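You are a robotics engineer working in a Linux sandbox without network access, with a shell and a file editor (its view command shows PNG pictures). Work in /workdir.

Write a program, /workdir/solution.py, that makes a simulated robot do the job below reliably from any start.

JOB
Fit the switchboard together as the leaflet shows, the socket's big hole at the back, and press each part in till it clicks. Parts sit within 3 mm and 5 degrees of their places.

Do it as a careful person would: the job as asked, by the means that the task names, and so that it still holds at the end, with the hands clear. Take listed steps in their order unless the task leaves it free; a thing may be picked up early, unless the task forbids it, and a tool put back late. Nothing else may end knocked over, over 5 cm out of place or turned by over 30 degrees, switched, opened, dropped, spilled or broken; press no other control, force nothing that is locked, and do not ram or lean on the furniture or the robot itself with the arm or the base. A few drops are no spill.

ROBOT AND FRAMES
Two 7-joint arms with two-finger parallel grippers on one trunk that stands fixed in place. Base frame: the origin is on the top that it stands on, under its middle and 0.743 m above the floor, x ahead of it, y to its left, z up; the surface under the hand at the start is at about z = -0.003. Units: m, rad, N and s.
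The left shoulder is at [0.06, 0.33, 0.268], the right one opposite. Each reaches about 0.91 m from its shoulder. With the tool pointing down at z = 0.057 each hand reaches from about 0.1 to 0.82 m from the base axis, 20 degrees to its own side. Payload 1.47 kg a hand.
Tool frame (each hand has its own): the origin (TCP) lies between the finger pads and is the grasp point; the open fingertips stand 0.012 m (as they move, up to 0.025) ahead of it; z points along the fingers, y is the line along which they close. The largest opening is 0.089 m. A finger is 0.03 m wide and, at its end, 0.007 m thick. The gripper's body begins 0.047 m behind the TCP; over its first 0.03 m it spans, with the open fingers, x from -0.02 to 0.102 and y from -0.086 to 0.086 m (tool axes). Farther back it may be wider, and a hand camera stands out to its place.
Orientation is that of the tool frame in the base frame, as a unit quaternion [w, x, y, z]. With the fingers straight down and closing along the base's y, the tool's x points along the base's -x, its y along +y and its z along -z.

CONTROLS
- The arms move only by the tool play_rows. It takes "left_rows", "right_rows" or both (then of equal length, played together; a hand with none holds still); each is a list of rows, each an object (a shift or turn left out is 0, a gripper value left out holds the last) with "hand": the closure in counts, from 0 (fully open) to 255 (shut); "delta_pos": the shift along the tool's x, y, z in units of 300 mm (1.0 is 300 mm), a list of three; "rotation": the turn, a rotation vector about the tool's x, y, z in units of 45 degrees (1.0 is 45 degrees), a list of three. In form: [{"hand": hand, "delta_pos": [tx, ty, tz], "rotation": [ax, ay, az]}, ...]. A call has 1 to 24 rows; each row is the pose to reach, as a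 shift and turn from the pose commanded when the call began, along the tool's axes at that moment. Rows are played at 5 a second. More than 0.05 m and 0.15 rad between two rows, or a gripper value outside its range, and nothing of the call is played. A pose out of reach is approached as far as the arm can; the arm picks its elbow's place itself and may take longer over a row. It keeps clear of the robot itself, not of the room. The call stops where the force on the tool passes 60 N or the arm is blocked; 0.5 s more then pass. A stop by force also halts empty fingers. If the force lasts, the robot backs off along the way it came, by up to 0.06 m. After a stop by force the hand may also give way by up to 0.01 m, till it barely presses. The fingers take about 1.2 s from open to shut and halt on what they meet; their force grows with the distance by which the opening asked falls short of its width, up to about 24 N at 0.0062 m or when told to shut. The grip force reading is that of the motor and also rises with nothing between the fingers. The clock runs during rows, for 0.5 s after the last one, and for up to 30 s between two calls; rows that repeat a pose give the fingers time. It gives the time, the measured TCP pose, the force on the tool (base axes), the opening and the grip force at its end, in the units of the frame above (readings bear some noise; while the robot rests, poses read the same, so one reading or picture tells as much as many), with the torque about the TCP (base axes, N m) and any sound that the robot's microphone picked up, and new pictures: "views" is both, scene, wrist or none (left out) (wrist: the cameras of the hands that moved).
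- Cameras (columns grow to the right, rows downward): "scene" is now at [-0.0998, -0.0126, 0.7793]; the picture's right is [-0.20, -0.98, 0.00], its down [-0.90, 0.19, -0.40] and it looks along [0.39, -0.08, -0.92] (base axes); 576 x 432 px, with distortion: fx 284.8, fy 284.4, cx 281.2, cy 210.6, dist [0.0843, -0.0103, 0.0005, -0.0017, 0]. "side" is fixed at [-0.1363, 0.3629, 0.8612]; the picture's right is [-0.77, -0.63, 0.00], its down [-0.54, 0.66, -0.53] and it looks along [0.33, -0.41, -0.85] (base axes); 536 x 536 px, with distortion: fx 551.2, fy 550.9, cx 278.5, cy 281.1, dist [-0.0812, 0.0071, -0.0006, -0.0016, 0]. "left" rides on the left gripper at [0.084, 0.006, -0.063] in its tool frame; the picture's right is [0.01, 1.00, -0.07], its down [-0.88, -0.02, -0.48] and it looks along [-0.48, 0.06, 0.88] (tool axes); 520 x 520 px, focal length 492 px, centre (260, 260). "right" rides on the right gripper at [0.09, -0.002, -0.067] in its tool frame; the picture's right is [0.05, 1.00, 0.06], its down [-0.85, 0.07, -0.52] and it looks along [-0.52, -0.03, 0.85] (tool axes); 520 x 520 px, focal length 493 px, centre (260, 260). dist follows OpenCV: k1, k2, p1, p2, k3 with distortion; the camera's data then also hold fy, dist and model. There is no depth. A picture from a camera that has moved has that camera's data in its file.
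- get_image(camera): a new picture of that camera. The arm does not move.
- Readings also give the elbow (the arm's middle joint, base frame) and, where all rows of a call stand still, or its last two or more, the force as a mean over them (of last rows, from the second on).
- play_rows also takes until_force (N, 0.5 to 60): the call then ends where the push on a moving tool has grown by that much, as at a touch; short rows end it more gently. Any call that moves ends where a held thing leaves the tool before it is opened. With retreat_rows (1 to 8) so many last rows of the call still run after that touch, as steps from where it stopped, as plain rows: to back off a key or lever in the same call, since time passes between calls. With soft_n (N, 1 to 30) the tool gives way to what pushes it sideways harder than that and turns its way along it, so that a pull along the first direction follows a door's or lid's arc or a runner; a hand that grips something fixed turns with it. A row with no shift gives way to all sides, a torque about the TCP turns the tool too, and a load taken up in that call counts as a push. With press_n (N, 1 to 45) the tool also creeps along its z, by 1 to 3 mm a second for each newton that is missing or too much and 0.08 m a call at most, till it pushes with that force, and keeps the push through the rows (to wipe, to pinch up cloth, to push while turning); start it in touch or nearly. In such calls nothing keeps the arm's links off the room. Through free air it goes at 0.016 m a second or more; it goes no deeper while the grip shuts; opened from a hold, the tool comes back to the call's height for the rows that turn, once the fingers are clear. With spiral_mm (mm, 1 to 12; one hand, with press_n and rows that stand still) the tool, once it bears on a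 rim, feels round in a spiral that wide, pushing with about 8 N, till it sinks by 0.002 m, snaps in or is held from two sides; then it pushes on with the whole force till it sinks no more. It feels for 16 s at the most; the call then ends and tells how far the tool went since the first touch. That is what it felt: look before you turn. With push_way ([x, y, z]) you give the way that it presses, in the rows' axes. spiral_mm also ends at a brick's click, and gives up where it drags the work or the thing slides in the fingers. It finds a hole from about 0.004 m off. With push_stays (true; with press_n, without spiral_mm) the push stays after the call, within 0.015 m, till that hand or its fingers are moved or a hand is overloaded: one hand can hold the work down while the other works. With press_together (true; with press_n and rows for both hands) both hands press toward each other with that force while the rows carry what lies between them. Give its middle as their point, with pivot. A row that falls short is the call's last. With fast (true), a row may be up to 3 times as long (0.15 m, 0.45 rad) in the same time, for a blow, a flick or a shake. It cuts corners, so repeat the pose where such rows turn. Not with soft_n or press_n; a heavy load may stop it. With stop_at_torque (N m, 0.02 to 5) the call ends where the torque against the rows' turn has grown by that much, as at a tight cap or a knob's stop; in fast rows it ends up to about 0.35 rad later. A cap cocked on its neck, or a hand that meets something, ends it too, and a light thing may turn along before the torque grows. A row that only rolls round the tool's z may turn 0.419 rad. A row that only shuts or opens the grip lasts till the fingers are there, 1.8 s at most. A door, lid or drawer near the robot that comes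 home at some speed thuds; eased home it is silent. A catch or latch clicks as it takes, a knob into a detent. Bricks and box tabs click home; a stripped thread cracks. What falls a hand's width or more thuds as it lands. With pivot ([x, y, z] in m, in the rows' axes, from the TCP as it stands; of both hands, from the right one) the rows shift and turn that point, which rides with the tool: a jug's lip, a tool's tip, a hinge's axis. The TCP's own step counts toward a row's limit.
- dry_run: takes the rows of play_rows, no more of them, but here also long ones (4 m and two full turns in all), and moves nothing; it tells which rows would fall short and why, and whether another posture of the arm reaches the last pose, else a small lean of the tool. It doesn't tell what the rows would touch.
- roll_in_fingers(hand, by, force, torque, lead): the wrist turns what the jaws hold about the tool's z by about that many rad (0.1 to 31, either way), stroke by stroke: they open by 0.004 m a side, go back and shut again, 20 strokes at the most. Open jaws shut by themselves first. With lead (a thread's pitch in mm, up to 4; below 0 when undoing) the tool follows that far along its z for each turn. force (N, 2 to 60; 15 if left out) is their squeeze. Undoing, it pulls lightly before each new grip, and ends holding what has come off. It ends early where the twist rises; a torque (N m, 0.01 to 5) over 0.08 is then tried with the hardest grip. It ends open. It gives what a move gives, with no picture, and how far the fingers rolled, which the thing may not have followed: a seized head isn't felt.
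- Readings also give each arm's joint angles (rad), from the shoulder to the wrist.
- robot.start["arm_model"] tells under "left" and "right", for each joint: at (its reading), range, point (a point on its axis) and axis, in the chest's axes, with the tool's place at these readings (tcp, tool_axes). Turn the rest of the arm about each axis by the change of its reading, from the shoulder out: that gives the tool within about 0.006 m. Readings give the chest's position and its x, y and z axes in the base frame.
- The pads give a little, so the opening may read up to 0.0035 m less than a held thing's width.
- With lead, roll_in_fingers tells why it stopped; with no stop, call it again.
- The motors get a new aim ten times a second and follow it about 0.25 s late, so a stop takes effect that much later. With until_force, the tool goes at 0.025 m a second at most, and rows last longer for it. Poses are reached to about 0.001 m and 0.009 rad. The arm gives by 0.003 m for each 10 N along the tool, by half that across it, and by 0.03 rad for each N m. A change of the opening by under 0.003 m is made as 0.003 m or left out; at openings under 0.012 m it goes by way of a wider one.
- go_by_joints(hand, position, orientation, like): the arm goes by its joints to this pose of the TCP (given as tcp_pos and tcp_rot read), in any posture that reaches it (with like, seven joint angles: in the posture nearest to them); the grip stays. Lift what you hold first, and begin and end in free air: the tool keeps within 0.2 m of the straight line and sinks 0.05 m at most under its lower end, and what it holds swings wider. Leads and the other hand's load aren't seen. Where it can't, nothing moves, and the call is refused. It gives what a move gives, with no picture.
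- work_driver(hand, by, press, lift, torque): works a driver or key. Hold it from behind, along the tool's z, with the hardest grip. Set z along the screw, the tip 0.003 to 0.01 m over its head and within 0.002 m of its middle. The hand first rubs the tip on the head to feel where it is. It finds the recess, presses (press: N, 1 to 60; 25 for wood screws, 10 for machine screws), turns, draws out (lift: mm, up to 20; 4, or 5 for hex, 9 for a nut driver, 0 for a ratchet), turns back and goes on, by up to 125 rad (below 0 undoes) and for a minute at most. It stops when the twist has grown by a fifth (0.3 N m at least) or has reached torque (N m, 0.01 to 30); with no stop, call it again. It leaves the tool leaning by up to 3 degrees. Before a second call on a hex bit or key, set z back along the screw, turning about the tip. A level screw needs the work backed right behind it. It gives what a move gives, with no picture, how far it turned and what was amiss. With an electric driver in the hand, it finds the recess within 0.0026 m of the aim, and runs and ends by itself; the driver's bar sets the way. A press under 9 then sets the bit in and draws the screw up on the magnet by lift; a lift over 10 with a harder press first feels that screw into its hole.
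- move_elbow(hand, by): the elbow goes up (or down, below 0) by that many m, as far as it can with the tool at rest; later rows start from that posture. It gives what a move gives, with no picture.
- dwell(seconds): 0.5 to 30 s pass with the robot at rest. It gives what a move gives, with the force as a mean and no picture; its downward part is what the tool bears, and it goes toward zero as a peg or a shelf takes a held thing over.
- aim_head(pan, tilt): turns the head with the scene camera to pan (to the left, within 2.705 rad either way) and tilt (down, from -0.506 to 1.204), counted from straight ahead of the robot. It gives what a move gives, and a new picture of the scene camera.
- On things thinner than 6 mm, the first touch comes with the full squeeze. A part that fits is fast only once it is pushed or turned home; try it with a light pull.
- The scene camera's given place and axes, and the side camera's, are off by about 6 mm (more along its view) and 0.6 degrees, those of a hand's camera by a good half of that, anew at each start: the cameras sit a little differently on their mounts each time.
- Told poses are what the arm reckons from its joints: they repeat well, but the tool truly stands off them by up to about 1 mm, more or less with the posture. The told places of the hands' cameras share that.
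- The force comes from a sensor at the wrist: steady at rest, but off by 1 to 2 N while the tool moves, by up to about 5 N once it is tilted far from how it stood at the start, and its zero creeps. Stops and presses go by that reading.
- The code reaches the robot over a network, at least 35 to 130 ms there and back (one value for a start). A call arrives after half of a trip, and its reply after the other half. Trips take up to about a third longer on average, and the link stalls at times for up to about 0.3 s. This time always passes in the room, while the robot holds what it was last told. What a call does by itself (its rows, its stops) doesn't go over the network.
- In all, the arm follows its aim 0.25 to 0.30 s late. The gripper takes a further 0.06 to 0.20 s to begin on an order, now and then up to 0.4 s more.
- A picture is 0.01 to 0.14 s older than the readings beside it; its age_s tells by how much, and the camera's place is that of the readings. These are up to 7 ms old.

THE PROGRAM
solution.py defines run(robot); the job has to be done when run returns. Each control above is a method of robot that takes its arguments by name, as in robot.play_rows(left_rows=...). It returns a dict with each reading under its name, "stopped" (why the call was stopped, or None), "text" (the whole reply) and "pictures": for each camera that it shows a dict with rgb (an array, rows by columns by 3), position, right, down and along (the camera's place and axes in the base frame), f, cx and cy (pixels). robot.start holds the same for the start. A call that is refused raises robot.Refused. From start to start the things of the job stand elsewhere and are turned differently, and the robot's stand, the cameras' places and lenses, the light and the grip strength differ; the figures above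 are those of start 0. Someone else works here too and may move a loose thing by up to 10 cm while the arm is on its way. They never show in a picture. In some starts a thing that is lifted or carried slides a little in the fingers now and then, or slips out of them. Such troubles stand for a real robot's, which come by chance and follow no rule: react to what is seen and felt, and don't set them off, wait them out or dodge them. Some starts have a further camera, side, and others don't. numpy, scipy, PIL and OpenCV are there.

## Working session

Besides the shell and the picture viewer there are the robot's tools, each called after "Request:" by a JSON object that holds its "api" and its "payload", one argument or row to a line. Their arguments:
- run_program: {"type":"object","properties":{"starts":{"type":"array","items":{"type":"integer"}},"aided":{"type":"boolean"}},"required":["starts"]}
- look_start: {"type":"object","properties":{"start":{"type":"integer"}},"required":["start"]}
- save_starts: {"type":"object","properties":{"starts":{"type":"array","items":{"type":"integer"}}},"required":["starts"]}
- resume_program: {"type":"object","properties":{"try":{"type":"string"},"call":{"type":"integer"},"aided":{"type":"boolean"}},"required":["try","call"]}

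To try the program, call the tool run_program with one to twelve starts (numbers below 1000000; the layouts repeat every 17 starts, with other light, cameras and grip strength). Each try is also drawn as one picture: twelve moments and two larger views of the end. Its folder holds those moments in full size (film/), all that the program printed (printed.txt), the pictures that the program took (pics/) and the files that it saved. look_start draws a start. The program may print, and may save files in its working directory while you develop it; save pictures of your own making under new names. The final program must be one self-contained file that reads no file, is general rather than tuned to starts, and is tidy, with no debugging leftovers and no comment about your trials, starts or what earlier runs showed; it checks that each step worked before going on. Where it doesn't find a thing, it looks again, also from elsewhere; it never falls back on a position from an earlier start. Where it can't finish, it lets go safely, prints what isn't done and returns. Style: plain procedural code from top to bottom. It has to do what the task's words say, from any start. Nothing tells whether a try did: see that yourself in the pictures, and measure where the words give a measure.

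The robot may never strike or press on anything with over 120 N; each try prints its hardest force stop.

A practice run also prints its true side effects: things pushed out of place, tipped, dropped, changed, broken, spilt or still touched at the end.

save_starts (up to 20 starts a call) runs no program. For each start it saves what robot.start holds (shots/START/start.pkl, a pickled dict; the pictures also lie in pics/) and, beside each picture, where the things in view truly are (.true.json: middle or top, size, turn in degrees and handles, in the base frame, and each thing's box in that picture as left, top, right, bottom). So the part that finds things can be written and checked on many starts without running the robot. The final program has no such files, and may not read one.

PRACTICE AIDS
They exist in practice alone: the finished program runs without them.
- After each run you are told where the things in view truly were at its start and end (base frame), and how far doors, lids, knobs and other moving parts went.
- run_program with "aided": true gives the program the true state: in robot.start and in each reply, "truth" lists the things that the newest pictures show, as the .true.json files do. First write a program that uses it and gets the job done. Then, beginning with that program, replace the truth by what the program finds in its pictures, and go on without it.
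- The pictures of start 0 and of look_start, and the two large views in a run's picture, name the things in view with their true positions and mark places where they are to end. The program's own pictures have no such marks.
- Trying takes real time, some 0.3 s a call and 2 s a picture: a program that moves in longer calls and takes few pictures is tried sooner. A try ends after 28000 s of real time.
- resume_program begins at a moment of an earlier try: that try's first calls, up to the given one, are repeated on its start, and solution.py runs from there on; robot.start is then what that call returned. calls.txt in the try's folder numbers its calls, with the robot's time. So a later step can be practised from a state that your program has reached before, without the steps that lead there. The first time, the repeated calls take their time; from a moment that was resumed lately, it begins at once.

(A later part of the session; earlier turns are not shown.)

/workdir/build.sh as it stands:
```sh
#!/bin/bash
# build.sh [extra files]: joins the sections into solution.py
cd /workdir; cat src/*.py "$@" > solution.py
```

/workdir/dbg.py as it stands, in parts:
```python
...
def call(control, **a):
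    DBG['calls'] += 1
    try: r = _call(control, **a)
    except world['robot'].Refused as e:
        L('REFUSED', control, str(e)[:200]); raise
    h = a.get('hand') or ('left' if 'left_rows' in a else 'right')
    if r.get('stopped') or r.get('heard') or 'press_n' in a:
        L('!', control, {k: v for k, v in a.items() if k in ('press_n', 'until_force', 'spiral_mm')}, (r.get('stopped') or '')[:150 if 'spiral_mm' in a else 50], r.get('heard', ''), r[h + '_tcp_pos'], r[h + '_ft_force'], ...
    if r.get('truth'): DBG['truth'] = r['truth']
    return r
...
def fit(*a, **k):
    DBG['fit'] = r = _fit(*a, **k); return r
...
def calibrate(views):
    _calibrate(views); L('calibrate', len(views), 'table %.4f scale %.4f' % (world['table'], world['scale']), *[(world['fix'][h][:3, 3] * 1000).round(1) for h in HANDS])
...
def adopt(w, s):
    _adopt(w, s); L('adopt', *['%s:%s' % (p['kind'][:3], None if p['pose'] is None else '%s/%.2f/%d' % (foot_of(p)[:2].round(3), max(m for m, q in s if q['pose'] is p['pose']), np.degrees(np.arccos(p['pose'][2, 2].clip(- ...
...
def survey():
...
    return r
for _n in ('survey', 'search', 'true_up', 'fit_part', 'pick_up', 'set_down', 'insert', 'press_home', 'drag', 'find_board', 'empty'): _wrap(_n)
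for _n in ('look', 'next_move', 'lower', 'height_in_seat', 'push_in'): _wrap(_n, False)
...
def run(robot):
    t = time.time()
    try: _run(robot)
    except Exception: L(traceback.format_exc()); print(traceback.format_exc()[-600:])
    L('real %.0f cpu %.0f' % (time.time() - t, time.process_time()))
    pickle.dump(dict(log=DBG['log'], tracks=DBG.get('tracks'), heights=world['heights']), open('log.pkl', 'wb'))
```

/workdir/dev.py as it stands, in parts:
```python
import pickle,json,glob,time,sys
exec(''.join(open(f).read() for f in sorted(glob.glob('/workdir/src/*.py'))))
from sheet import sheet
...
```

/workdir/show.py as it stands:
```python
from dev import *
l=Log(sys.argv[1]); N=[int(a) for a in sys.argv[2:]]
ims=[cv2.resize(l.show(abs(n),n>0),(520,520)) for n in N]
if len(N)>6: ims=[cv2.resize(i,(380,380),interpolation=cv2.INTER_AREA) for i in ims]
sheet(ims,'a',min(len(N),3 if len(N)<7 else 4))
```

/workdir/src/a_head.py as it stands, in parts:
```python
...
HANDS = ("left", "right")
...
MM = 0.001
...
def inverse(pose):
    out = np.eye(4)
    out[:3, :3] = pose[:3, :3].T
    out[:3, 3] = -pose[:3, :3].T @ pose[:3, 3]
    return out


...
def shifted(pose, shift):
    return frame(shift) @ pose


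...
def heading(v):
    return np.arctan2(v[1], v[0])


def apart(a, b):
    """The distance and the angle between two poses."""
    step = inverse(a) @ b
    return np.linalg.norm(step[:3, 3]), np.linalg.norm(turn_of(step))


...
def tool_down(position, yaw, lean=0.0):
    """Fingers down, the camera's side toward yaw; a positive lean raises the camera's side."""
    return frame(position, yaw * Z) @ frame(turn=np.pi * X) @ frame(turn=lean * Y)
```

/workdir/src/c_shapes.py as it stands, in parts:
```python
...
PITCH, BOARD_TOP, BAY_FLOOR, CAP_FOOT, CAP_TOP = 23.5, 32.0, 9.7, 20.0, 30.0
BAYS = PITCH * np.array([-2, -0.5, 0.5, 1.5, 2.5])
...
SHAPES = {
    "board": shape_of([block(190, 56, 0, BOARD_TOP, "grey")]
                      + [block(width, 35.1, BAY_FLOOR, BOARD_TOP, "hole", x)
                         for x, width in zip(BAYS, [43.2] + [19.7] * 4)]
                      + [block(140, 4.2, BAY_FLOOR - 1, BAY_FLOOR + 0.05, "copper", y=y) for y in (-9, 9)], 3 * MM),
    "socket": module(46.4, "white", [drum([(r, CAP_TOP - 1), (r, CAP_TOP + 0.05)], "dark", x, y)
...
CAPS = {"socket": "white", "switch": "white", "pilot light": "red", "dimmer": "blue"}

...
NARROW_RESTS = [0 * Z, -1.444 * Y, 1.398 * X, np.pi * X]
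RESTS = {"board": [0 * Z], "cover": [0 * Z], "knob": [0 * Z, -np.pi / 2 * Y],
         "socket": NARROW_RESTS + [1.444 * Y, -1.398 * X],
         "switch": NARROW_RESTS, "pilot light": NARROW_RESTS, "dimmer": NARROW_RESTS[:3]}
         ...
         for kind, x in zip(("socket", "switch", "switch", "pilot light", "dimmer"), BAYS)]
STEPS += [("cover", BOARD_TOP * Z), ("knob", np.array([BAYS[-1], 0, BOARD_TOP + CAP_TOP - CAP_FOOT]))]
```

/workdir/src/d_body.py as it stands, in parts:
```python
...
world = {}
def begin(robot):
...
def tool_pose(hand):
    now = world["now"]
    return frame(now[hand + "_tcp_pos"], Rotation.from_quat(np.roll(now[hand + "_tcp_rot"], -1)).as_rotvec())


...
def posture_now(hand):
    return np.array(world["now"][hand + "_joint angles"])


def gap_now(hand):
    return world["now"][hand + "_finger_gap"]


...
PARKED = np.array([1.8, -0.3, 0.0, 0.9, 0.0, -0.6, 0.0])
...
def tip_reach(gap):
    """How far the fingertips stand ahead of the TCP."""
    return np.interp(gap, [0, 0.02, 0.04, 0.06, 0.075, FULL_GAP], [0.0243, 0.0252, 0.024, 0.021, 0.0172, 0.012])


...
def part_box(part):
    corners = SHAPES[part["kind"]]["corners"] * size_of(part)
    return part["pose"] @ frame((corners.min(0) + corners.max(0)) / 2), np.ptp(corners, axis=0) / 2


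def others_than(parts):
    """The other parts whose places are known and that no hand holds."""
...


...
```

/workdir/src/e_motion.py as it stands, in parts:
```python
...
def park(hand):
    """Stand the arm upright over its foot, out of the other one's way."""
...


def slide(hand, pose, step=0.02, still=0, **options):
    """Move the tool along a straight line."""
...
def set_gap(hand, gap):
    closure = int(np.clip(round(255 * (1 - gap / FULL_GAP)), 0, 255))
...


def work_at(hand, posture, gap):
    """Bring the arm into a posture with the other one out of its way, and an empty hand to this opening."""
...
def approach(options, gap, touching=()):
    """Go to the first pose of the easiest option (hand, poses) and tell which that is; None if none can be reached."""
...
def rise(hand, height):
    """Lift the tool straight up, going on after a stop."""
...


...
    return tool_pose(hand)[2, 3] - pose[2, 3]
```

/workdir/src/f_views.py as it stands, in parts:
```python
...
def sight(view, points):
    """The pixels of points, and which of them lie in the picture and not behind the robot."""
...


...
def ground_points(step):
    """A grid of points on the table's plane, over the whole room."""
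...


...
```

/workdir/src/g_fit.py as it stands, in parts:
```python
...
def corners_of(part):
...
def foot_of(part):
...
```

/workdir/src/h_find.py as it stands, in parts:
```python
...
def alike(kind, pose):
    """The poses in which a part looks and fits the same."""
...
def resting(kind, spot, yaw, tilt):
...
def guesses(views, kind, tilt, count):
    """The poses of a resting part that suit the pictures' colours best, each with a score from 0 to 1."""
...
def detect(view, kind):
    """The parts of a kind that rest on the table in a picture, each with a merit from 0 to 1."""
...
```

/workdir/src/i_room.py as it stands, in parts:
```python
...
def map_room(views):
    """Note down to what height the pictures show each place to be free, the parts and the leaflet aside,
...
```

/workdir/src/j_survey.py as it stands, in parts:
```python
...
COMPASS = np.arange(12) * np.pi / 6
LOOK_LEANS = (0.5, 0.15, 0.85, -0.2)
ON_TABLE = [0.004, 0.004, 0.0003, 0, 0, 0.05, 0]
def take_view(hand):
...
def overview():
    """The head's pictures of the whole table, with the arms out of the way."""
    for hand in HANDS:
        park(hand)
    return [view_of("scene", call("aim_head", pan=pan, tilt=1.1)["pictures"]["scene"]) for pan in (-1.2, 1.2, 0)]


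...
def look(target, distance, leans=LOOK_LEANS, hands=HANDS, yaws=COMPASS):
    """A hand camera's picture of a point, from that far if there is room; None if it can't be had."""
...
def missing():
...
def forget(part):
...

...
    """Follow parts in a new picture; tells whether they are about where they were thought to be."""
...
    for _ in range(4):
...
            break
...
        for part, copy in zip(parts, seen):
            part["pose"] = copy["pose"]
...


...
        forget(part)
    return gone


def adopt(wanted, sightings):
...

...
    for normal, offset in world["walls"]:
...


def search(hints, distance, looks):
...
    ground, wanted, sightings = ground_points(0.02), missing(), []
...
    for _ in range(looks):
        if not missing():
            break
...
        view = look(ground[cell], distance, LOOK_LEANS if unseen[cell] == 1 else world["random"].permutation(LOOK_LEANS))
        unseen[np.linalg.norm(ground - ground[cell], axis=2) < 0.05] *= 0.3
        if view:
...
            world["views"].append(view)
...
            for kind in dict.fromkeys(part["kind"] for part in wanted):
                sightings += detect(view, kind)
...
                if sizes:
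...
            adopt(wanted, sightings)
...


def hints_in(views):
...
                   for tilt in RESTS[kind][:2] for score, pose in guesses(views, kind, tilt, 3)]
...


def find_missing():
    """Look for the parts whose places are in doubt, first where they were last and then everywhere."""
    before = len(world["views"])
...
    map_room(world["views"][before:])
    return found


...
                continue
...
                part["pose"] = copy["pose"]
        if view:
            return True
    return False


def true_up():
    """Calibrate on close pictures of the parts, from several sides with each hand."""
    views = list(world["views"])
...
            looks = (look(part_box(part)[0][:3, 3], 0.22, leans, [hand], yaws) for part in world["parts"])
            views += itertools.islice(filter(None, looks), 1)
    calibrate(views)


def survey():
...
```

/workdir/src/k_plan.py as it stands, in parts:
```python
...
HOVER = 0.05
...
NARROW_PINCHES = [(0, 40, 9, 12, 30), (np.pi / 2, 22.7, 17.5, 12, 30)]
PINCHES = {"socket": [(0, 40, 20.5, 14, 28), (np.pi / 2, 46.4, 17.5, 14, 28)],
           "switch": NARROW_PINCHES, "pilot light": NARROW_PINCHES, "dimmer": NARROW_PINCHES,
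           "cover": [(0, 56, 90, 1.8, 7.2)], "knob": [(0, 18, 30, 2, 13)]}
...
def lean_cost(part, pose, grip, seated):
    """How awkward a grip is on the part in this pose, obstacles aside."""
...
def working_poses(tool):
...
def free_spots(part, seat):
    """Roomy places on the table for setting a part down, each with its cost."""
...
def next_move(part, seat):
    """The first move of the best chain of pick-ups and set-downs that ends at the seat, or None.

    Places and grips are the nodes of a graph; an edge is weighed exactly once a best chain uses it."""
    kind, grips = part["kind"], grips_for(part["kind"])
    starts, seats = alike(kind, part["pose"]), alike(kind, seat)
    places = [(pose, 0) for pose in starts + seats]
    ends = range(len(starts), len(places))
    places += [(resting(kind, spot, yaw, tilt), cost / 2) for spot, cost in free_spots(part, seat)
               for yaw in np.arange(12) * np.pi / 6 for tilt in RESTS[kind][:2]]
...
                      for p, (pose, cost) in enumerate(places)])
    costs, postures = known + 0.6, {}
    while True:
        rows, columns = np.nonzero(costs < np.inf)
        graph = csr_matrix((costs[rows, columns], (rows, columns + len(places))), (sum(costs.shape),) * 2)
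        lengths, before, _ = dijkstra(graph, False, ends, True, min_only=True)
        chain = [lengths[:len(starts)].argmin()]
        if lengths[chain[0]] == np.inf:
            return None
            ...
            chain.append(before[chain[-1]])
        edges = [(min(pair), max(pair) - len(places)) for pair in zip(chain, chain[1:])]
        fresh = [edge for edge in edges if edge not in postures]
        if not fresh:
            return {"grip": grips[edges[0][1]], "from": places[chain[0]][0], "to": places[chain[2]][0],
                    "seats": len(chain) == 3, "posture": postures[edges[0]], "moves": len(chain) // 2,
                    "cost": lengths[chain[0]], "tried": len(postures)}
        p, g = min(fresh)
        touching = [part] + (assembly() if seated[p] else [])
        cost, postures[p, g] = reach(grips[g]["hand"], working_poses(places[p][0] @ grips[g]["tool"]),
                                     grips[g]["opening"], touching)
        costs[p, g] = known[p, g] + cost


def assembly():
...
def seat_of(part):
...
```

View /workdir/v/a.png

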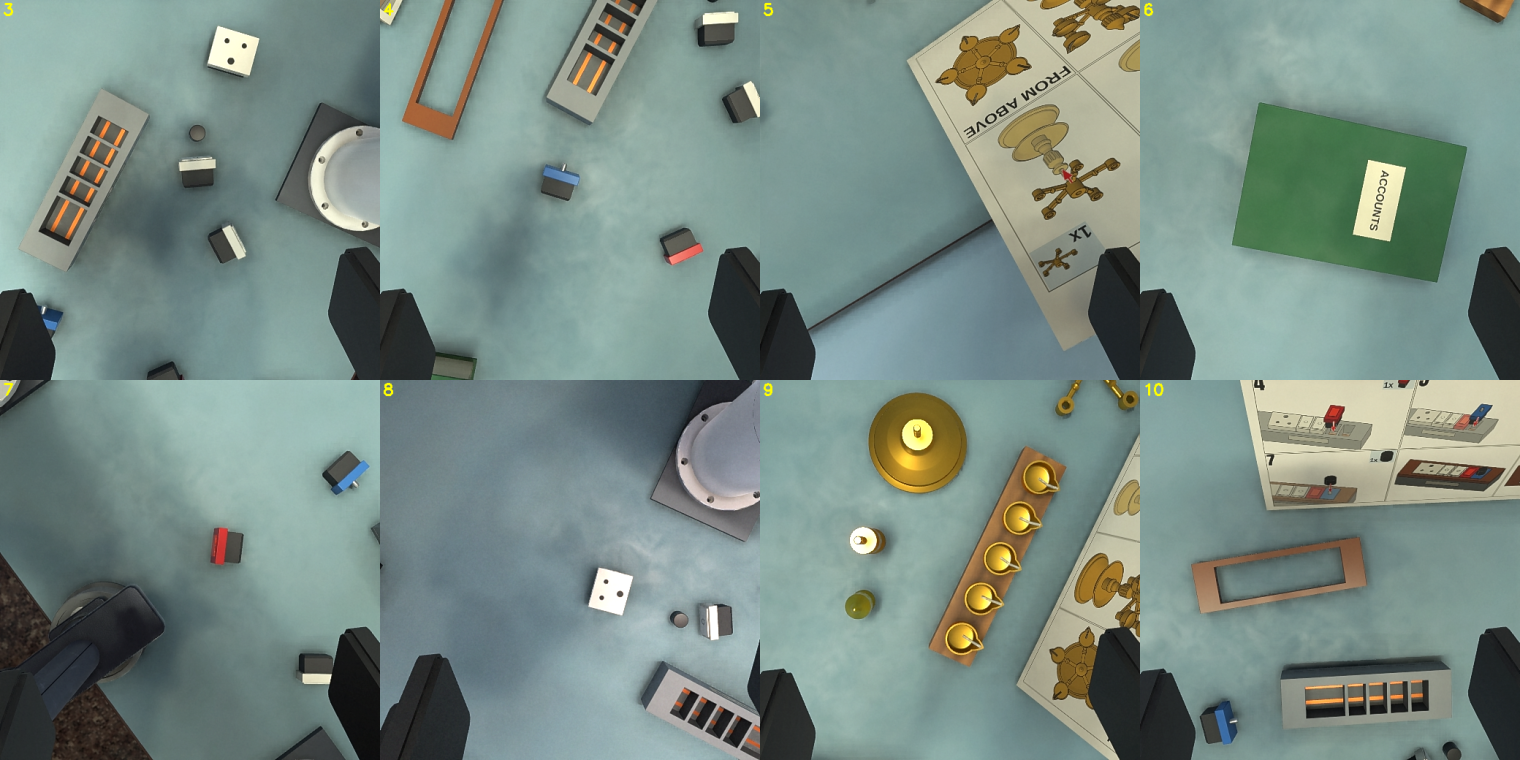

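```bash
cd /workdir && cat > ed.py <<'EOF'
import re,glob
def _file(key):
    F=[f for f in sorted(glob.glob('/workdir/src/*.py')) if key in open(f).read()]; assert len(F)==1,(key,F); return F[0]
def sub(a,b):
    f=_file(a); s=open(f).read(); assert s.count(a)==1,(a,s.count(a)); open(f,'w').write(s.replace(a,b))
def put(name,text):
    "replace the top-level function"
    f=_file('\ndef '+name+'('); s=open(f).read(); a=s.index('\ndef '+name+'(')+1; b=s.index('\n\n\n',a)+3
    open(f,'w').write(s[:a]+(text.strip('\n')+'\n\n\n' if text.strip() else '')+s[b:])
EOF
python - <<'EOF'
from ed import *
sub('np.array([BAYS[-1], 0, 42.5]))]','np.array([BAYS[-1], 0, BOARD_TOP + CAP_TOP - CAP_FOOT]))]')
sub('# The tilts at which each part can rest on the table, the commonest first.','# The tilts at which each part can rest on the table: upright, on its side, on its end, upside down.')
sub('for pan in (-1.2, 0, 1.2)]','for pan in (-1.2, 1.2, 0)]')
put('lower','''
def lower(hand, pose, force=5, step=0.003):
    """Go slowly to a pose, or till that force is met; tells how far above the pose the tool ends."""
    slide(hand, pose, step, until_force=force)
    return tool_pose(hand)[2, 3] - pose[2, 3]
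''')
put('track','''
def track(view, parts, doubt, axes=np.eye(3), others=()):
    """Follow parts in a new picture; tells whether they are about where they were thought to be."""
    seen, match, others = parts, 0, others_than(parts) + list(others)
    for _ in range(4):
        again, better = fit([view], seen, doubt, others, axes, 4)
        if better < match + 0.01:
            break
        seen, match = again, better
    if match > 0.55:
        for part, copy in zip(parts, seen):
            part["pose"] = copy["pose"]
    return match > 0.55
''')
put('check_loose_parts','''
def lose_moved(view, parts):
    """Forget the places of the parts that the picture ought to show and doesn't, and tell which they are."""
    gone = [part for part in parts if sight(view, corners_of(part))[1].all() and not track(view, [part], ON_TABLE)]
    for part in gone:
        forget(part)
    return gone
''')
put('search','''
def promise_of(ground, hints):
    """How likely a missing part is to lie at each point of the table."""
    places = [(0.01, 0.3 * X)] + [(0.03, foot_of(part)) for part in others_than([])]
    for part in missing():
        places += hints.get(part["kind"], []) + [(1, part["last"])] * ("last" in part and 1) if "last" in part else hints.get(part["kind"], [])
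    spans = np.linalg.norm(ground[:, :, None] - [place for _, place in places], axis=3)
    promise = ((np.exp(-spans / 0.04) + 0.1 * np.exp(-spans / 0.15)) * [weight for weight, _ in places]).max(2)
    if world["board"]["pose"] is not None:
        promise *= np.exp(-(np.linalg.norm(ground - foot_of(world["board"]), axis=2) / 0.35) ** 2)
    for normal, offset in world["walls"]:
        promise[ground[..., :2] @ normal > offset] = 0
    return promise


def search(hints, distance, looks):
    """Look the table over, the likeliest places first, till no part is missing."""
    ground, wanted, sightings = ground_points(0.02), missing(), []
    unseen = np.ones(ground.shape[:2])
    for _ in range(looks):
        if not missing():
            break
        worth = unseen * ndimage.gaussian_filter(unseen * promise_of(ground, hints), 4)
        cell = np.unravel_index(worth.argmax(), worth.shape)
        view = look(ground[cell], distance, LOOK_LEANS if unseen[cell] == 1 else world["random"].permutation(LOOK_LEANS))
        unseen[np.linalg.norm(ground - ground[cell], axis=2) < 0.05] *= 0.3
        if view:
            unseen[ndimage.binary_erosion(sight(view, ground)[1], iterations=2)] *= 0.05
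            world["views"].append(view)
            wanted += lose_moved(view, others_than(wanted + assembly()))
            for kind in dict.fromkeys(part["kind"] for part in wanted):
                sightings += detect(view, kind)
                sizes = [seen["scale"] for _, seen in sightings if seen["kind"] == "board"]
                if sizes:
                    world["scale"], world["size doubt"] = sizes[0], 0.01
            adopt(wanted, sightings)
    return not missing()
''')
sub('''        places += hints.get(part["kind"], []) + [(1, part["last"])] * ("last" in part and 1) if "last" in part else hints.get(part["kind"], [])
''','''        places += hints.get(part["kind"], []) + ([(1, part["last"])] if "last" in part else [])
''')
put('hints_in','''
def hints_in(views):
    """For each missing kind, the places where the head's pictures show something like it, each with a weight."""
    return {kind: [(score ** 4, foot_of({"kind": kind, "pose": pose}))
                   for tilt in RESTS[kind][:2] for score, pose in guesses(views, kind, tilt, 3)]
            for kind in dict.fromkeys(part["kind"] for part in missing())}
''')
put('find_missing','''
def find_missing():
    """Look for the parts whose places are in doubt, first where they were last and then everywhere."""
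    before = len(world["views"])
    found = search({}, 0.3, 2 + len(missing())) or search(hints_in(overview()), 0.4, 10)
    map_room(world["views"][before:])
    return found


def find_board():
    """Make sure of the board's place, and follow it with all that it bears if it has been moved."""
    for distance in (0.35, 0.45, 0.55):
        view = look(foot_of(world["board"]), distance)
        if view and not track(view, assembly(), ON_TABLE):
            shifts = itertools.product(np.arange(-0.12, 0.13, 0.02), np.arange(-0.12, 0.13, 0.02), [0])
            seen, match = max((fit([view], [dict(part, pose=shifted(part["pose"], shift)) for part in assembly()],
                                   np.multiply(ON_TABLE, 2), tries=1) for shift in shifts), key=lambda one: one[1])
            if not track(view, seen, ON_TABLE):
                continue
            for part, copy in zip(assembly(), seen):
                part["pose"] = copy["pose"]
        if view:
            return True
    return False
''')
put('true_up','''
def true_up():
    """Calibrate on close pictures of the parts, from several sides with each hand."""
    views = list(world["views"])
    for hand in sorted(HANDS, key=lambda hand: -np.abs(posture_now(hand) - PARKED).max()):
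        for yaws, leans in zip(np.split(COMPASS, 3), [(0, 0.25, 0.6), (0.9, 0.6, 0.1), (0, 0.25, 0.6)]):
            looks = (look(part_box(part)[0][:3, 3], 0.22, leans, [hand], yaws) for part in world["parts"])
            views += itertools.islice(filter(None, looks), 1)
    calibrate(views)
''')
sub('''    known = np.array([[cost + lean_cost(part, pose, grip, p in ends) for grip in grips]
                      for p, (pose, cost) in enumerate(places)])''','''    seated = [apart(pose, seat)[0] < 0.03 for pose, _ in places]
    known = np.array([[cost + lean_cost(part, pose, grip, seated[p]) for grip in grips]
                      for p, (pose, cost) in enumerate(places)])''')
sub('(assembly() if p in ends else [])','(assembly() if seated[p] else [])')
EOF
cat > src/l_work.py <<'EOF'
# ---------------------------------------------------------------- handling the parts

IN_HAND = [0.003, 0.0004, 0.003, 0.01, 0.1, 0.01, 0]
IN_SEAT = [0.001, 0.001, 0.006, 0.03, 0.08, 0.01, 0]

# In mm above its seat: where a part first meets what it fits into, and where it is safely in.
DEPTHS = {"cover": (12, 4), "knob": (8.5, 4.5)} | dict.fromkeys(CAPS, (CAP_FOOT, 9.5))


def in_seat(part):
    return part["pose"] is not None and apart(part["pose"], seat_of(part))[0] < 0.03


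def doubt_all():
    for part in others_than(assembly()):
        if not in_seat(part):
            forget(part)


def holds(hand):
    held = world["held"][hand]
    return bool(held) and abs(gap_now(hand) - held["grip"]["width"]) < 0.006


def let_go(hand):
    set_gap(hand, world["held"][hand]["grip"]["opening"])
    world["held"][hand] = None
    rise(hand, HOVER)


def check_hold(hand, view):
    """Measure how the part sits in the fingers; tells whether it is still there."""
    held, tool = world["held"][hand], tool_pose(hand)
    part = held["part"]
    part["pose"] = tool @ held["in_hand"]
    if holds(hand) and any(track(view, [part], np.multiply(IN_HAND, k), tool[:3, :3]) for k in (1, 3)):
        held["in_hand"] = inverse(tool) @ part["pose"]
    return holds(hand)


def pick_up(part, move):
    """Take a part from where it rests; tells whether the hand has it."""
    grip, hand = move["grip"], move["grip"]["hand"]
    part["pose"] = move["from"]
    doubt = (IN_SEAT, world["board"]["pose"][:3, :3]) if in_seat(part) else (ON_TABLE,)
    if not (work_at(hand, move["posture"], grip["opening"]) and track(take_view(hand), [part], *doubt)):
        forget(part)
        return False
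    tool = part["pose"] @ grip["tool"]
    slide(hand, shifted(tool, 0.8 * HOVER * Z))
    short = lower(hand, tool)
    if short > 0.004:
        rise(hand, HOVER - short)
        doubt_all()
        return False
    set_gap(hand, grip["width"] - 0.012)
    world["held"][hand] = {"part": part, "grip": grip, "in_hand": inverse(tool_pose(hand)) @ part["pose"]}
    return holds(hand) and rise(hand, HOVER) and holds(hand)


def carry_over(hand, targets, touching=()):
    """Bring the held part over one of the poses and tell which; None if that fails."""
    held = world["held"][hand]
    options = [(hand, working_poses(target @ inverse(held["in_hand"]))) for target in targets]
    chosen = approach(options, held["grip"]["opening"], touching)
    held["part"]["pose"] = tool_pose(hand) @ held["in_hand"]
    return chosen[1][1] @ held["in_hand"] if chosen and holds(hand) else None


def set_down(hand, *targets):
    """Put the held part on the table in one of the poses; tells whether it was let go there."""
    held, target = world["held"][hand], carry_over(hand, targets)
    if target is None or not check_hold(hand, take_view(hand)):
        return False
    tool = target @ inverse(held["in_hand"])
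    slide(hand, shifted(tool, 0.8 * HOVER * Z))
    short = lower(hand, shifted(tool, -MM * Z), 4)
    if short > 0.007:
        rise(hand, HOVER - short)
        doubt_all()
        return False
    held["part"]["pose"] = target
    let_go(hand)
    return True


def insert(hand, target):
    """Set the held part into its seat; tells whether it was let go there."""
    held, on_board = world["held"][hand], inverse(world["board"]["pose"]) @ target
    part = held["part"]
    entry, inside = np.multiply(DEPTHS[part["kind"]], MM * world["scale"])
    if carry_over(hand, [target], assembly()) is None:
        return False
    for attempt in range(4):
        view = take_view(hand)
        if not (check_hold(hand, view) and track(view, assembly(), ON_TABLE, others=[part])):
            return False
        tool = world["board"]["pose"] @ on_board @ inverse(held["in_hand"])
        slide(hand, shifted(tool, (entry + 0.016) * Z), 0.01, still=1)
        short = lower(hand, shifted(tool, MM * Z), step=0.002)
        if short + MM > inside and attempt > 1:
            slide(hand, tool_pose(hand), still=2, press_n=10, spiral_mm=3, push_way=(-tool_pose(hand)[2, :3]).tolist())
        part["pose"] = tool_pose(hand) @ held["in_hand"]
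        short = tool_pose(hand)[2, 3] - tool[2, 3]
        if short < inside:
            let_go(hand)
            return True
        rise(hand, entry + 0.02 - short)
    return False


def empty(hand):
    """Put what the hand holds on a free spot of the table."""
    held = world["held"][hand]
    if holds(hand):
        part = held["part"]
        for spot, _ in free_spots(part, seat_of(part)):
            poses = [pose for yaw, tilt in itertools.product(COMPASS, RESTS[part["kind"]])
                     for pose in alike(part["kind"], resting(part["kind"], spot, yaw, tilt))]
            if holds(hand):
                set_down(hand, *(pose for pose in poses if lean_cost(part, pose, held["grip"], False) < np.inf))
    if holds(hand):
        lower(hand, shifted(tool_pose(hand), (world["table"] - tool_pose(hand)[2, 3]) * Z))
    if world["held"][hand]:
        let_go(hand)


def height_in_seat(view, part):
    """How far the picture shows a part to stand above its seat; None if it isn't there."""
    if track(view, assembly(), ON_TABLE) and track(view, [part], IN_SEAT, world["board"]["pose"][:3, :3]):
        return part["pose"][2, 3] - seat_of(part)[2, 3]
    forget(part)
    return None


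def pressing_poses(part):
    """The opening, and the tool poses in which the fingertips rest on the seated part."""
    kind, scale = part["kind"], world["scale"]
    top = CAP_TOP * MM if kind == "dimmer" else SHAPES[kind]["corners"][:, 2].max()
    gap = {"knob": 0, "cover": 0.046 * scale}.get(kind, 0.016)
    aside = 0.006 * (PINCHES[kind] is NARROW_PINCHES)
    yaws = COMPASS if kind in ("knob", "socket") else (0, np.pi)
    return gap, [seat_of(part) @ tool_down([aside, 0, top * scale + tip_reach(gap)], yaw) for yaw in yaws]


def push_in(hand, tool, clicks):
    """Push the fingertips down to a pose, harder and harder till there is a click, unless the part jams on its way."""
    short = lower(hand, tool, 10, 0.002)
    for force in (25, 50):
        if world["clicks"] == clicks and short < 0.006:
            lower(hand, shifted(tool, -0.0004 * force * Z), force, MM)
    rise(hand, tool[2, 3] + HOVER - tool_pose(hand)[2, 3])
    return short < 0.006


def press_home(part, clicks):
    """Press a part that stands in its seat; tells whether it has clicked and is seen to be home."""
    gap, poses = pressing_poses(part)
    chosen = approach([(hand, working_poses(pose)) for hand in HANDS for pose in poses], 0.06, assembly() + [part])
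    if not chosen:
        return False
    hand, on_board, sunk = chosen[0], inverse(world["board"]["pose"]) @ chosen[1][1], True
    for attempt in range(4):
        height = height_in_seat(take_view(hand), part)
        if height is None or not sunk:
            return False
        if height < 0.002 and (world["clicks"] > clicks or attempt == 3):
            return True
        tool = world["board"]["pose"] @ on_board
        set_gap(hand, gap)
        slide(hand, shifted(tool, (height + 0.012) * Z), 0.01, still=1)
        sunk = push_in(hand, tool, clicks)
        set_gap(hand, 0.06)
    return False


def fit_part(part):
    """Bring a part into its seat, by way of the table where the grip has to change, and press it home."""
    clicks = world["clicks"]
    for _ in range(12):
        if not in_seat(part):
            forget(part)
        find_missing()
        if part["pose"] is None:
            return False
        move = next_move(part, seat_of(part))
        if not (move and pick_up(part, move) and (insert if move["seats"] else set_down)(move["grip"]["hand"], move["to"])):
            for hand in HANDS:
                empty(hand)
            if not find_board():
                return False
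        elif move["seats"] and press_home(part, clicks):
            part.update(fitted=True, pose=seat_of(part))
            return True
    return False


def run(robot):
    begin(robot)
    if survey():
        all(fit_part(part) for part in world["parts"][1:])
    for hand in HANDS:
        park(hand)
    undone = [part["kind"] for part in world["parts"][1:] if not part.get("fitted")]
    print("Not fitted: " + ", ".join(undone) if undone else "The switchboard is fitted together.")
EOF
python - <<'EOF'
s=open('dbg.py').read()
s=s.replace("'put_back')","'empty')").replace("for _n in ('survey',","""_survey = survey
def survey():
    r = _survey()
    if r: call('aim_head', pan=float(heading(foot_of(world['board']) + 0.1 * X)), tilt=1.1)
    return r
for _n in ('survey',""").replace("r[h + '_finger_gap'])","r[h + '_finger_gap'], (r['stopped'] or '')[50:130] if a.get('until_force', 0) > 20 else '')")
open('dbg.py','w').write(s)
EOF
./build.sh dbg.py && python -c "import solution"
```

```text
(no output)
```

Request:
{"api": "run_program", "payload": {
  "starts": [0,1,2,3,5,6,9,15]
}}

```text
start 0: the program ran to its end; ended at 136 s after 61 calls; force stops 0; side effects: sb6 socket is still touched; picture: runs/011_start0/film.png
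truly, at the start (base frame, m): switchboard back middle [0.183, -0.093, 0.014], turned 93.0 degrees; socket module middle [0.046, -0.096, 0.013], turned -156.0 degrees; switch module middle [0.039, 0.151, 0.009], turned 133.0 degrees; switch module middle [0.254, -0.33, 0.009], turned 23.0 degrees; pilot light module middle [0.204, 0.102, 0.008], turned -133.0 degrees; dimmer module middle [0.248, 0.171, 0.009], turned -90.0 degrees; cover plate middle [0.287, -0.093, 0.002], turned -92.0 degrees; dimmer knob middle [0.338, -0.273, 0.005], turned -95.0 degrees; switchboard leaflet middle [0.509, -0.1, 0.132], turned -92.0 degrees; green ledger middle [0.355, 0.419, 0.021], turned -50.0 degrees
truly, at the end (base frame, m): switchboard back middle [0.183, -0.093, 0.014], turned 93.0 degrees; socket module middle [0.185, -0.142, 0.076], turned 94.0 degrees; switch module middle [0.039, 0.151, 0.009], turned 133.0 degrees; switch module middle [0.254, -0.33, 0.009], turned 23.0 degrees; pilot light module middle [0.204, 0.102, 0.008], turned -133.0 degrees; dimmer module middle [0.248, 0.171, 0.009], turned -90.0 degrees; cover plate middle [0.287, -0.093, 0.002], turned -92.0 degrees; dimmer knob middle [0.338, -0.273, 0.005], turned -95.0 degrees; switchboard leaflet middle [0.509, -0.1, 0.132], turned -92.0 degrees
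):
                                             ~~~~~~~~~~~~~~~~~~~~~~~~~~~~~~~~~~~~~~~^^^^^^^^^^^^^^^^^^^^^^^^^^^^^^^^^^
  File "solution.py", line 1630, in g
    try: r = f(*a, **k)
             ~^^^^^^^^^
  File "solution.py", line 1489, in insert
    if carry_over(hand, [target], assembly()) is None:
       ~~~~~~~~~~^^^^^^^^^^^^^^^^^^^^^^^^^^^^
  File "solution.py", line 1632, in g
    if not (only_false and r): L((name if enter else text), '->', _short(r))
                           ^
ValueError: The truth value of an array with more than one element is ambiguous. Use a.any() or a.all()

start 1: the program ran to its end; ended at 217 s after 93 calls; force stops 0; side effects: sb6 socket is still touched; picture: runs/011_start1/film.png
truly, at the start (base frame, m): switchboard back middle [0.305, -0.21, 0.011], turned -73.0 degrees; socket module middle [0.19, -0.418, 0.01], turned -153.0 degrees; switch module middle [0.371, -0.057, 0.006], turned 77.0 degrees; switch module middle [0.433, -0.401, 0.006], turned 68.0 degrees; pilot light module middle [0.429, 0.047, 0.006], turned 171.0 degrees; dimmer module middle [0.262, 0.019, 0.006], turned -91.0 degrees; cover plate middle [0.414, -0.265, -0.001], turned -94.0 degrees; dimmer knob middle [0.262, -0.379, 0.002], turned -112.0 degrees; switchboard leaflet middle [0.591, -0.105, 0.128], turned -94.0 degrees; black ledger middle [0.32, -0.701, 0.021], turned -134.0 degrees; green ledger middle [0.396, 0.323, 0.021], turned -56.0 degrees
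truly, at the end (base frame, m): switchboard back middle [0.305, -0.21, 0.011], turned -73.0 degrees; socket module middle [0.291, -0.164, 0.072], turned -73.0 degrees; switch module middle [0.371, -0.057, 0.006], turned 77.0 degrees; switch module middle [0.433, -0.401, 0.006], turned 68.0 degrees; pilot light module middle [0.429, 0.047, 0.006], turned 171.0 degrees; dimmer module middle [0.262, 0.019, 0.006], turned -91.0 degrees; cover plate middle [0.414, -0.265, -0.001], turned -94.0 degrees; dimmer knob middle [0.262, -0.379, 0.002], turned -112.0 degrees; switchboard leaflet middle [0.591, -0.105, 0.128], turned -94.0 degrees
):
                                             ~~~~~~~~~~~~~~~~~~~~~~~~~~~~~~~~~~~~~~~^^^^^^^^^^^^^^^^^^^^^^^^^^^^^^^^^^
  File "solution.py", line 1630, in g
    try: r = f(*a, **k)
             ~^^^^^^^^^
  File "solution.py", line 1489, in insert
    if carry_over(hand, [target], assembly()) is None:
       ~~~~~~~~~~^^^^^^^^^^^^^^^^^^^^^^^^^^^^
  File "solution.py", line 1632, in g
    if not (only_false and r): L((name if enter else text), '->', _short(r))
                           ^
ValueError: The truth value of an array with more than one element is ambiguous. Use a.any() or a.all()

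start 2: the program ran to its end; ended at 235 s after 85 calls; force stops 0; side effects: sb6 socket is still touched; picture: runs/011_start2/film.png
truly, at the start (base frame, m): switchboard back middle [0.247, -0.265, 0.01], turned 104.0 degrees; socket module middle [0.231, 0.006, 0.009], turned 26.0 degrees; switch module middle [0.215, -0.068, 0.005], turned 47.0 degrees; switch module middle [0.44, -0.38, 0.005], turned 50.0 degrees; pilot light module middle [0.26, 0.133, 0.005], turned -129.0 degrees; dimmer module middle [0.407, 0.056, 0.005], turned 76.0 degrees; cover plate middle [0.339, -0.095, -0.001], turned -103.0 degrees; dimmer knob middle [0.448, -0.219, 0.001], turned 136.0 degrees; switchboard leaflet middle [0.563, 0.003, 0.125], turned -90.0 degrees; black ledger middle [0.449, -0.565, 0.064], turned -39.0 degrees
truly, at the end (base frame, m): switchboard back middle [0.247, -0.265, 0.01], turned 104.0 degrees; socket module middle [0.256, -0.312, 0.072], turned 104.0 degrees; switch module middle [0.215, -0.068, 0.005], turned 47.0 degrees; switch module middle [0.44, -0.38, 0.005], turned 50.0 degrees; pilot light module middle [0.26, 0.133, 0.005], turned -129.0 degrees; dimmer module middle [0.407, 0.056, 0.005], turned 76.0 degrees; cover plate middle [0.339, -0.095, -0.001], turned -103.0 degrees; dimmer knob middle [0.448, -0.219, 0.001], turned 136.0 degrees; black ledger middle [0.449, -0.565, 0.064], turned -39.0 degrees; switchboard leaflet middle [0.563, 0.003, 0.125], turned -90.0 degrees
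):
                                             ~~~~~~~~~~~~~~~~~~~~~~~~~~~~~~~~~~~~~~~^^^^^^^^^^^^^^^^^^^^^^^^^^^^^^^^^^
  File "solution.py", line 1630, in g
    try: r = f(*a, **k)
             ~^^^^^^^^^
  File "solution.py", line 1489, in insert
    if carry_over(hand, [target], assembly()) is None:
       ~~~~~~~~~~^^^^^^^^^^^^^^^^^^^^^^^^^^^^
  File "solution.py", line 1632, in g
    if not (only_false and r): L((name if enter else text), '->', _short(r))
                           ^
ValueError: The truth value of an array with more than one element is ambiguous. Use a.any() or a.all()

start 3: the program ran to its end; ended at 267 s after 142 calls; force stops 0; side effects: none; picture: runs/011_start3/film.png
truly, at the start (base frame, m): switchboard back middle [0.132, 0.152, 0.012], turned -90.0 degrees; socket module middle [0.24, -0.023, 0.011], turned -172.0 degrees; switch module middle [0.126, -0.097, 0.006], turned -107.0 degrees; switch module middle [0.248, -0.291, 0.006], turned -120.0 degrees; pilot light module middle [0.214, 0.139, 0.006], turned -147.0 degrees; dimmer module middle [0.203, -0.161, 0.007], turned 2.0 degrees; cover plate middle [0.355, -0.03, 0.0], turned -85.0 degrees; dimmer knob middle [0.05, -0.227, 0.003], turned -94.0 degrees; switchboard leaflet middle [0.514, -0.034, 0.139], turned -91.0 degrees; green ledger middle [0.355, 0.417, 0.021], turned -96.0 degrees
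truly, at the end (base frame, m): switchboard back middle [0.132, 0.152, 0.012], turned -90.0 degrees; socket module middle [0.211, 0.072, 0.014], turned -169.0 degrees; switch module middle [0.126, -0.097, 0.006], turned -107.0 degrees; switch module middle [0.248, -0.291, 0.006], turned -120.0 degrees; pilot light module middle [0.214, 0.139, 0.006], turned -147.0 degrees; dimmer module middle [0.203, -0.161, 0.007], turned 2.0 degrees; cover plate middle [0.355, -0.03, 0.0], turned -85.0 degrees; dimmer knob middle [0.05, -0.227, 0.003], turned -94.0 degrees
Not fitted: socket, switch, switch, pilot light, dimmer, cover, knob

start 5: the program ran to its end; ended at 205 s after 85 calls; force stops 0; side effects: sb6 socket is still touched; picture: runs/011_start5/film.png
truly, at the start (base frame, m): switchboard back middle [0.286, -0.099, 0.007], turned -156.0 degrees; socket module middle [0.218, 0.153, 0.006], turned -157.0 degrees; switch module middle [0.099, 0.165, 0.002], turned -77.0 degrees; switch module middle [0.418, -0.025, 0.002], turned 73.0 degrees; pilot light module middle [0.437, -0.096, 0.002], turned -95.0 degrees; dimmer module middle [0.253, 0.065, 0.003], turned -99.0 degrees; cover plate middle [0.295, -0.253, -0.004], turned 10.0 degrees; dimmer knob middle [0.299, -0.326, -0.001], turned -151.0 degrees; switchboard leaflet middle [0.57, 0.032, 0.121], turned -87.0 degrees; black ledger middle [0.389, -0.432, 0.017], turned -72.0 degrees
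truly, at the end (base frame, m): switchboard back middle [0.286, -0.099, 0.007], turned -156.0 degrees; socket module middle [0.327, -0.08, 0.068], turned -156.0 degrees; switch module middle [0.099, 0.165, 0.002], turned -77.0 degrees; switch module middle [0.418, -0.025, 0.002], turned 73.0 degrees; pilot light module middle [0.437, -0.096, 0.002], turned -95.0 degrees; dimmer module middle [0.253, 0.065, 0.003], turned -99.0 degrees; cover plate middle [0.295, -0.253, -0.004], turned 10.0 degrees; dimmer knob middle [0.299, -0.326, -0.001], turned -151.0 degrees; switchboard leaflet middle [0.57, 0.032, 0.121], turned -87.0 degrees; black ledger middle [0.389, -0.432, 0.017], turned -72.0 degrees
):
                                             ~~~~~~~~~~~~~~~~~~~~~~~~~~~~~~~~~~~~~~~^^^^^^^^^^^^^^^^^^^^^^^^^^^^^^^^^^
  File "solution.py", line 1630, in g
    try: r = f(*a, **k)
             ~^^^^^^^^^
  File "solution.py", line 1489, in insert
    if carry_over(hand, [target], assembly()) is None:
       ~~~~~~~~~~^^^^^^^^^^^^^^^^^^^^^^^^^^^^
  File "solution.py", line 1632, in g
    if not (only_false and r): L((name if enter else text), '->', _short(r))
                           ^
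ValueError: The truth value of an array with more than one element is ambiguous. Use a.any() or a.all()

start 6: the program ran to its end; ended at 139 s after 60 calls; force stops 0; side effects: sb6 socket is still touched; picture: runs/011_start6/film.png
truly, at the start (base frame, m): switchboard back middle [0.24, -0.142, 0.008], turned -82.0 degrees; socket module middle [0.187, -0.372, 0.007], turned 27.0 degrees; switch module middle [0.408, 0.096, 0.002], turned -85.0 degrees; switch module middle [0.416, -0.327, 0.002], turned 135.0 degrees; pilot light module middle [0.119, -0.161, 0.002], turned 161.0 degrees; dimmer module middle [0.209, 0.025, 0.003], turned 70.0 degrees; cover plate middle [0.326, -0.054, -0.004], turned -85.0 degrees; dimmer knob middle [0.208, -0.279, -0.001], turned -1.0 degrees; switchboard leaflet middle [0.574, -0.065, 0.118], turned -80.0 degrees
truly, at the end (base frame, m): switchboard back middle [0.24, -0.142, 0.008], turned -82.0 degrees; socket module middle [0.234, -0.094, 0.066], turned -82.0 degrees; switch module middle [0.408, 0.096, 0.002], turned -85.0 degrees; switch module middle [0.416, -0.327, 0.002], turned 135.0 degrees; pilot light module middle [0.119, -0.161, 0.002], turned 161.0 degrees; dimmer module middle [0.209, 0.025, 0.003], turned 70.0 degrees; cover plate middle [0.326, -0.054, -0.004], turned -85.0 degrees; dimmer knob middle [0.208, -0.279, -0.001], turned -1.0 degrees; switchboard leaflet middle [0.574, -0.065, 0.118], turned -80.0 degrees
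):
                                             ~~~~~~~~~~~~~~~~~~~~~~~~~~~~~~~~~~~~~~~^^^^^^^^^^^^^^^^^^^^^^^^^^^^^^^^^^
  File "solution.py", line 1630, in g
    try: r = f(*a, **k)
             ~^^^^^^^^^
  File "solution.py", line 1489, in insert
    if carry_over(hand, [target], assembly()) is None:
       ~~~~~~~~~~^^^^^^^^^^^^^^^^^^^^^^^^^^^^
  File "solution.py", line 1632, in g
    if not (only_false and r): L((name if enter else text), '->', _short(r))
                           ^
ValueError: The truth value of an array with more than one element is ambiguous. Use a.any() or a.all()

start 9: the program ran to its end; ended at 161 s after 72 calls; force stops 0; side effects: sb6 socket is still touched; picture: runs/011_start9/film.png
truly, at the start (base frame, m): switchboard back middle [0.401, -0.335, 0.01], turned 98.0 degrees; socket module middle [0.141, -0.444, 0.009], turned 144.0 degrees; switch module middle [0.277, -0.377, 0.005], turned 19.0 degrees; switch module middle [0.423, -0.615, 0.005], turned -166.0 degrees; pilot light module middle [0.15, -0.129, 0.005], turned 33.0 degrees; dimmer module middle [0.4, -0.122, 0.005], turned 49.0 degrees; cover plate middle [0.498, -0.297, -0.002], turned -91.0 degrees; dimmer knob middle [0.379, -0.528, 0.001], turned 89.0 degrees; green ledger middle [0.484, 0.211, 0.102], turned -133.0 degrees; switchboard leaflet middle [0.663, -0.211, 0.126], turned -95.0 degrees; black ledger middle [0.577, -0.775, 0.102], turned -106.0 degrees
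truly, at the end (base frame, m): switchboard back middle [0.401, -0.335, 0.01], turned 98.0 degrees; socket module middle [0.407, -0.386, 0.072], turned 98.0 degrees; switch module middle [0.277, -0.377, 0.005], turned 19.0 degrees; switch module middle [0.423, -0.615, 0.005], turned -166.0 degrees; pilot light module middle [0.15, -0.129, 0.005], turned 33.0 degrees; dimmer module middle [0.4, -0.122, 0.005], turned 49.0 degrees; cover plate middle [0.498, -0.297, -0.002], turned -91.0 degrees; dimmer knob middle [0.379, -0.528, 0.001], turned 89.0 degrees; switchboard leaflet middle [0.663, -0.211, 0.126], turned -95.0 degrees; black ledger middle [0.577, -0.775, 0.102], turned -106.0 degrees
):
                                             ~~~~~~~~~~~~~~~~~~~~~~~~~~~~~~~~~~~~~~~^^^^^^^^^^^^^^^^^^^^^^^^^^^^^^^^^^
  File "solution.py", line 1630, in g
    try: r = f(*a, **k)
             ~^^^^^^^^^
  File "solution.py", line 1489, in insert
    if carry_over(hand, [target], assembly()) is None:
       ~~~~~~~~~~^^^^^^^^^^^^^^^^^^^^^^^^^^^^
  File "solution.py", line 1632, in g
    if not (only_false and r): L((name if enter else text), '->', _short(r))
                           ^
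ValueError: The truth value of an array with more than one element is ambiguous. Use a.any() or a.all()

start 15: the program ran to its end; ended at 114 s after 51 calls; force stops 0; side effects: sb6 socket is still touched; picture: runs/011_start15/film.png
truly, at the start (base frame, m): switchboard back middle [0.294, -0.071, 0.011], turned -24.0 degrees; socket module middle [0.276, -0.216, 0.01], turned 111.0 degrees; switch module middle [0.253, 0.112, 0.006], turned 5.0 degrees; switch module middle [0.459, -0.276, 0.006], turned -174.0 degrees; pilot light module middle [0.344, 0.062, 0.006], turned -102.0 degrees; dimmer module middle [0.468, 0.103, 0.006], turned 38.0 degrees; cover plate middle [0.468, -0.089, 0.0], turned -113.0 degrees; dimmer knob middle [0.364, -0.321, 0.002], turned 19.0 degrees; green ledger middle [0.432, 0.409, 0.02], turned -79.0 degrees; switchboard leaflet middle [0.65, -0.084, 0.127], turned -84.0 degrees; black ledger middle [0.467, -0.596, 0.102], turned -32.0 degrees
truly, at the end (base frame, m): switchboard back middle [0.294, -0.071, 0.011], turned -24.0 degrees; socket module middle [0.252, -0.052, 0.071], turned -24.0 degrees; switch module middle [0.253, 0.112, 0.006], turned 5.0 degrees; switch module middle [0.459, -0.276, 0.006], turned -174.0 degrees; pilot light module middle [0.344, 0.062, 0.006], turned -102.0 degrees; dimmer module middle [0.468, 0.103, 0.006], turned 38.0 degrees; cover plate middle [0.468, -0.089, 0.0], turned -113.0 degrees; dimmer knob middle [0.364, -0.321, 0.002], turned 19.0 degrees; switchboard leaflet middle [0.65, -0.084, 0.127], turned -84.0 degrees
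):
                                             ~~~~~~~~~~~~~~~~~~~~~~~~~~~~~~~~~~~~~~~^^^^^^^^^^^^^^^^^^^^^^^^^^^^^^^^^^
  File "solution.py", line 1630, in g
    try: r = f(*a, **k)
             ~^^^^^^^^^
  File "solution.py", line 1489, in insert
    if carry_over(hand, [target], assembly()) is None:
       ~~~~~~~~~~^^^^^^^^^^^^^^^^^^^^^^^^^^^^
  File "solution.py", line 1632, in g
    if not (only_false and r): L((name if enter else text), '->', _short(r))
                           ^
ValueError: The truth value of an array with more than one element is ambiguous. Use a.any() or a.all()
```

```bash
cd /workdir; sed -i 's/if not (only_false and r):/if not only_false or r is None or (not isinstance(r, np.ndarray) and not r):/; s/print(traceback.format_exc()\[-600:\])/print("CRASH", traceback.format_exc()[-100:])/' dbg.py; for r in runs/011*; do echo $r $(grep calibrate $r/log.txt | tail -1 | cut -c1-120) $(tail -1 $r/log.txt); done;  sed -n '/fit_part(socket/,$p' runs/011_start3/log.txt | cut -c1-190 | head -24
```

```text
runs/011_start0 [48 108] calibrate 11 table -0.0034 scale 1.0466 [-3. 1.8 5.5] [-2.8 0.6 2.8] [61 136] real 185 cpu 47
runs/011_start1 [74 177] calibrate 13 table -0.0047 scale 1.0138 [ 1.2 -3.4 4.9] [-3.4 1.2 -2.7] [93 217] real 249 cpu 61
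runs/011_start15 [38 83] calibrate 8 table -0.0046 scale 0.9599 [-0.8 -4.6 -0.9] [0.5 0.9 0.6] [51 114] real 136 cpu 24
runs/011_start2 [72 205] calibrate 17 table -0.0061 scale 0.9894 [-1. -2.4 0.4] [-2. -1.2 2.4] [85 235] real 306 cpu 104
runs/011_start3 [42 96] calibrate 9 table -0.0044 scale 1.0050 [1. 2. 3.4] [-6.1 -0.1 -0.7] [142 266] real 302 cpu 89
runs/011_start5 [68 169] calibrate 13 table -0.0083 scale 0.9669 [-6.3 0.2 0.4] [-0.6 0.4 4. ] [85 205] real 248 cpu 65
runs/011_start6 [42 97] calibrate 9 table -0.0083 scale 1.0163 [-3.1 -4.9 -2.4] [ 1.1 -0.4 9.5] [60 139] real 169 cpu 32
runs/011_start9 [53 118] calibrate 11 table -0.0065 scale 1.0680 [ 0.1 0.7 -1.7] [-0.9 3.5 2.8] [72 161] real 187 cpu 43
[43 102] fit_part(socket)
[43 102]   search({}, 0.3000, 3)
[46 104]     look([ 0.24  -0.01  -0.004], 0.3000, [4]) -> view12
[46 104]     adopt soc:[ 0.24  -0.023]/0.82/0
[46 104]   search -> True
[46 104]   next_move(socket, [0.1331 0.1989 0.0076]) -> move(right n1 w47 lean 0/0 to [0.133 0.199])
[46 104]   pick_up(socket, move(right n1 w47 lean 0/0 to [0.133 0.199]))
[50 112]     track v13 socket 1 m0.14 mm [ 1.1 -0.   0. ] deg [ 0.   0.  -0.5] FAIL
[50 112]   pick_up -> False
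[50 112]   empty(left)
[50 112]     holds(left) -> False
[50 112]     holds(left) -> False
[50 112]   empty -> None
[50 112]   empty(right)
[50 112]     holds(right) -> False
[50 112]     holds(right) -> False
[50 112]   empty -> None
[50 112]   find_board()
[54 117]     look([ 0.133  0.152 -0.004], 0.3500) -> view14
[54 117]     track v14 board 1 m0.77 mm [0.1 0.2 0.1] deg [0. 0. 0.] 
[54 117]   find_board -> True
[54 117]   search({}, 0.3000, 3)
[57 121]     look([ 0.24  -0.01  -0.004], 0.3000, [4]) -> view15
[57 121]     adopt soc:None
```

```bash
cd /workdir && python show.py 011_start3 -13 -14 -15
```

```text
(no output)
```

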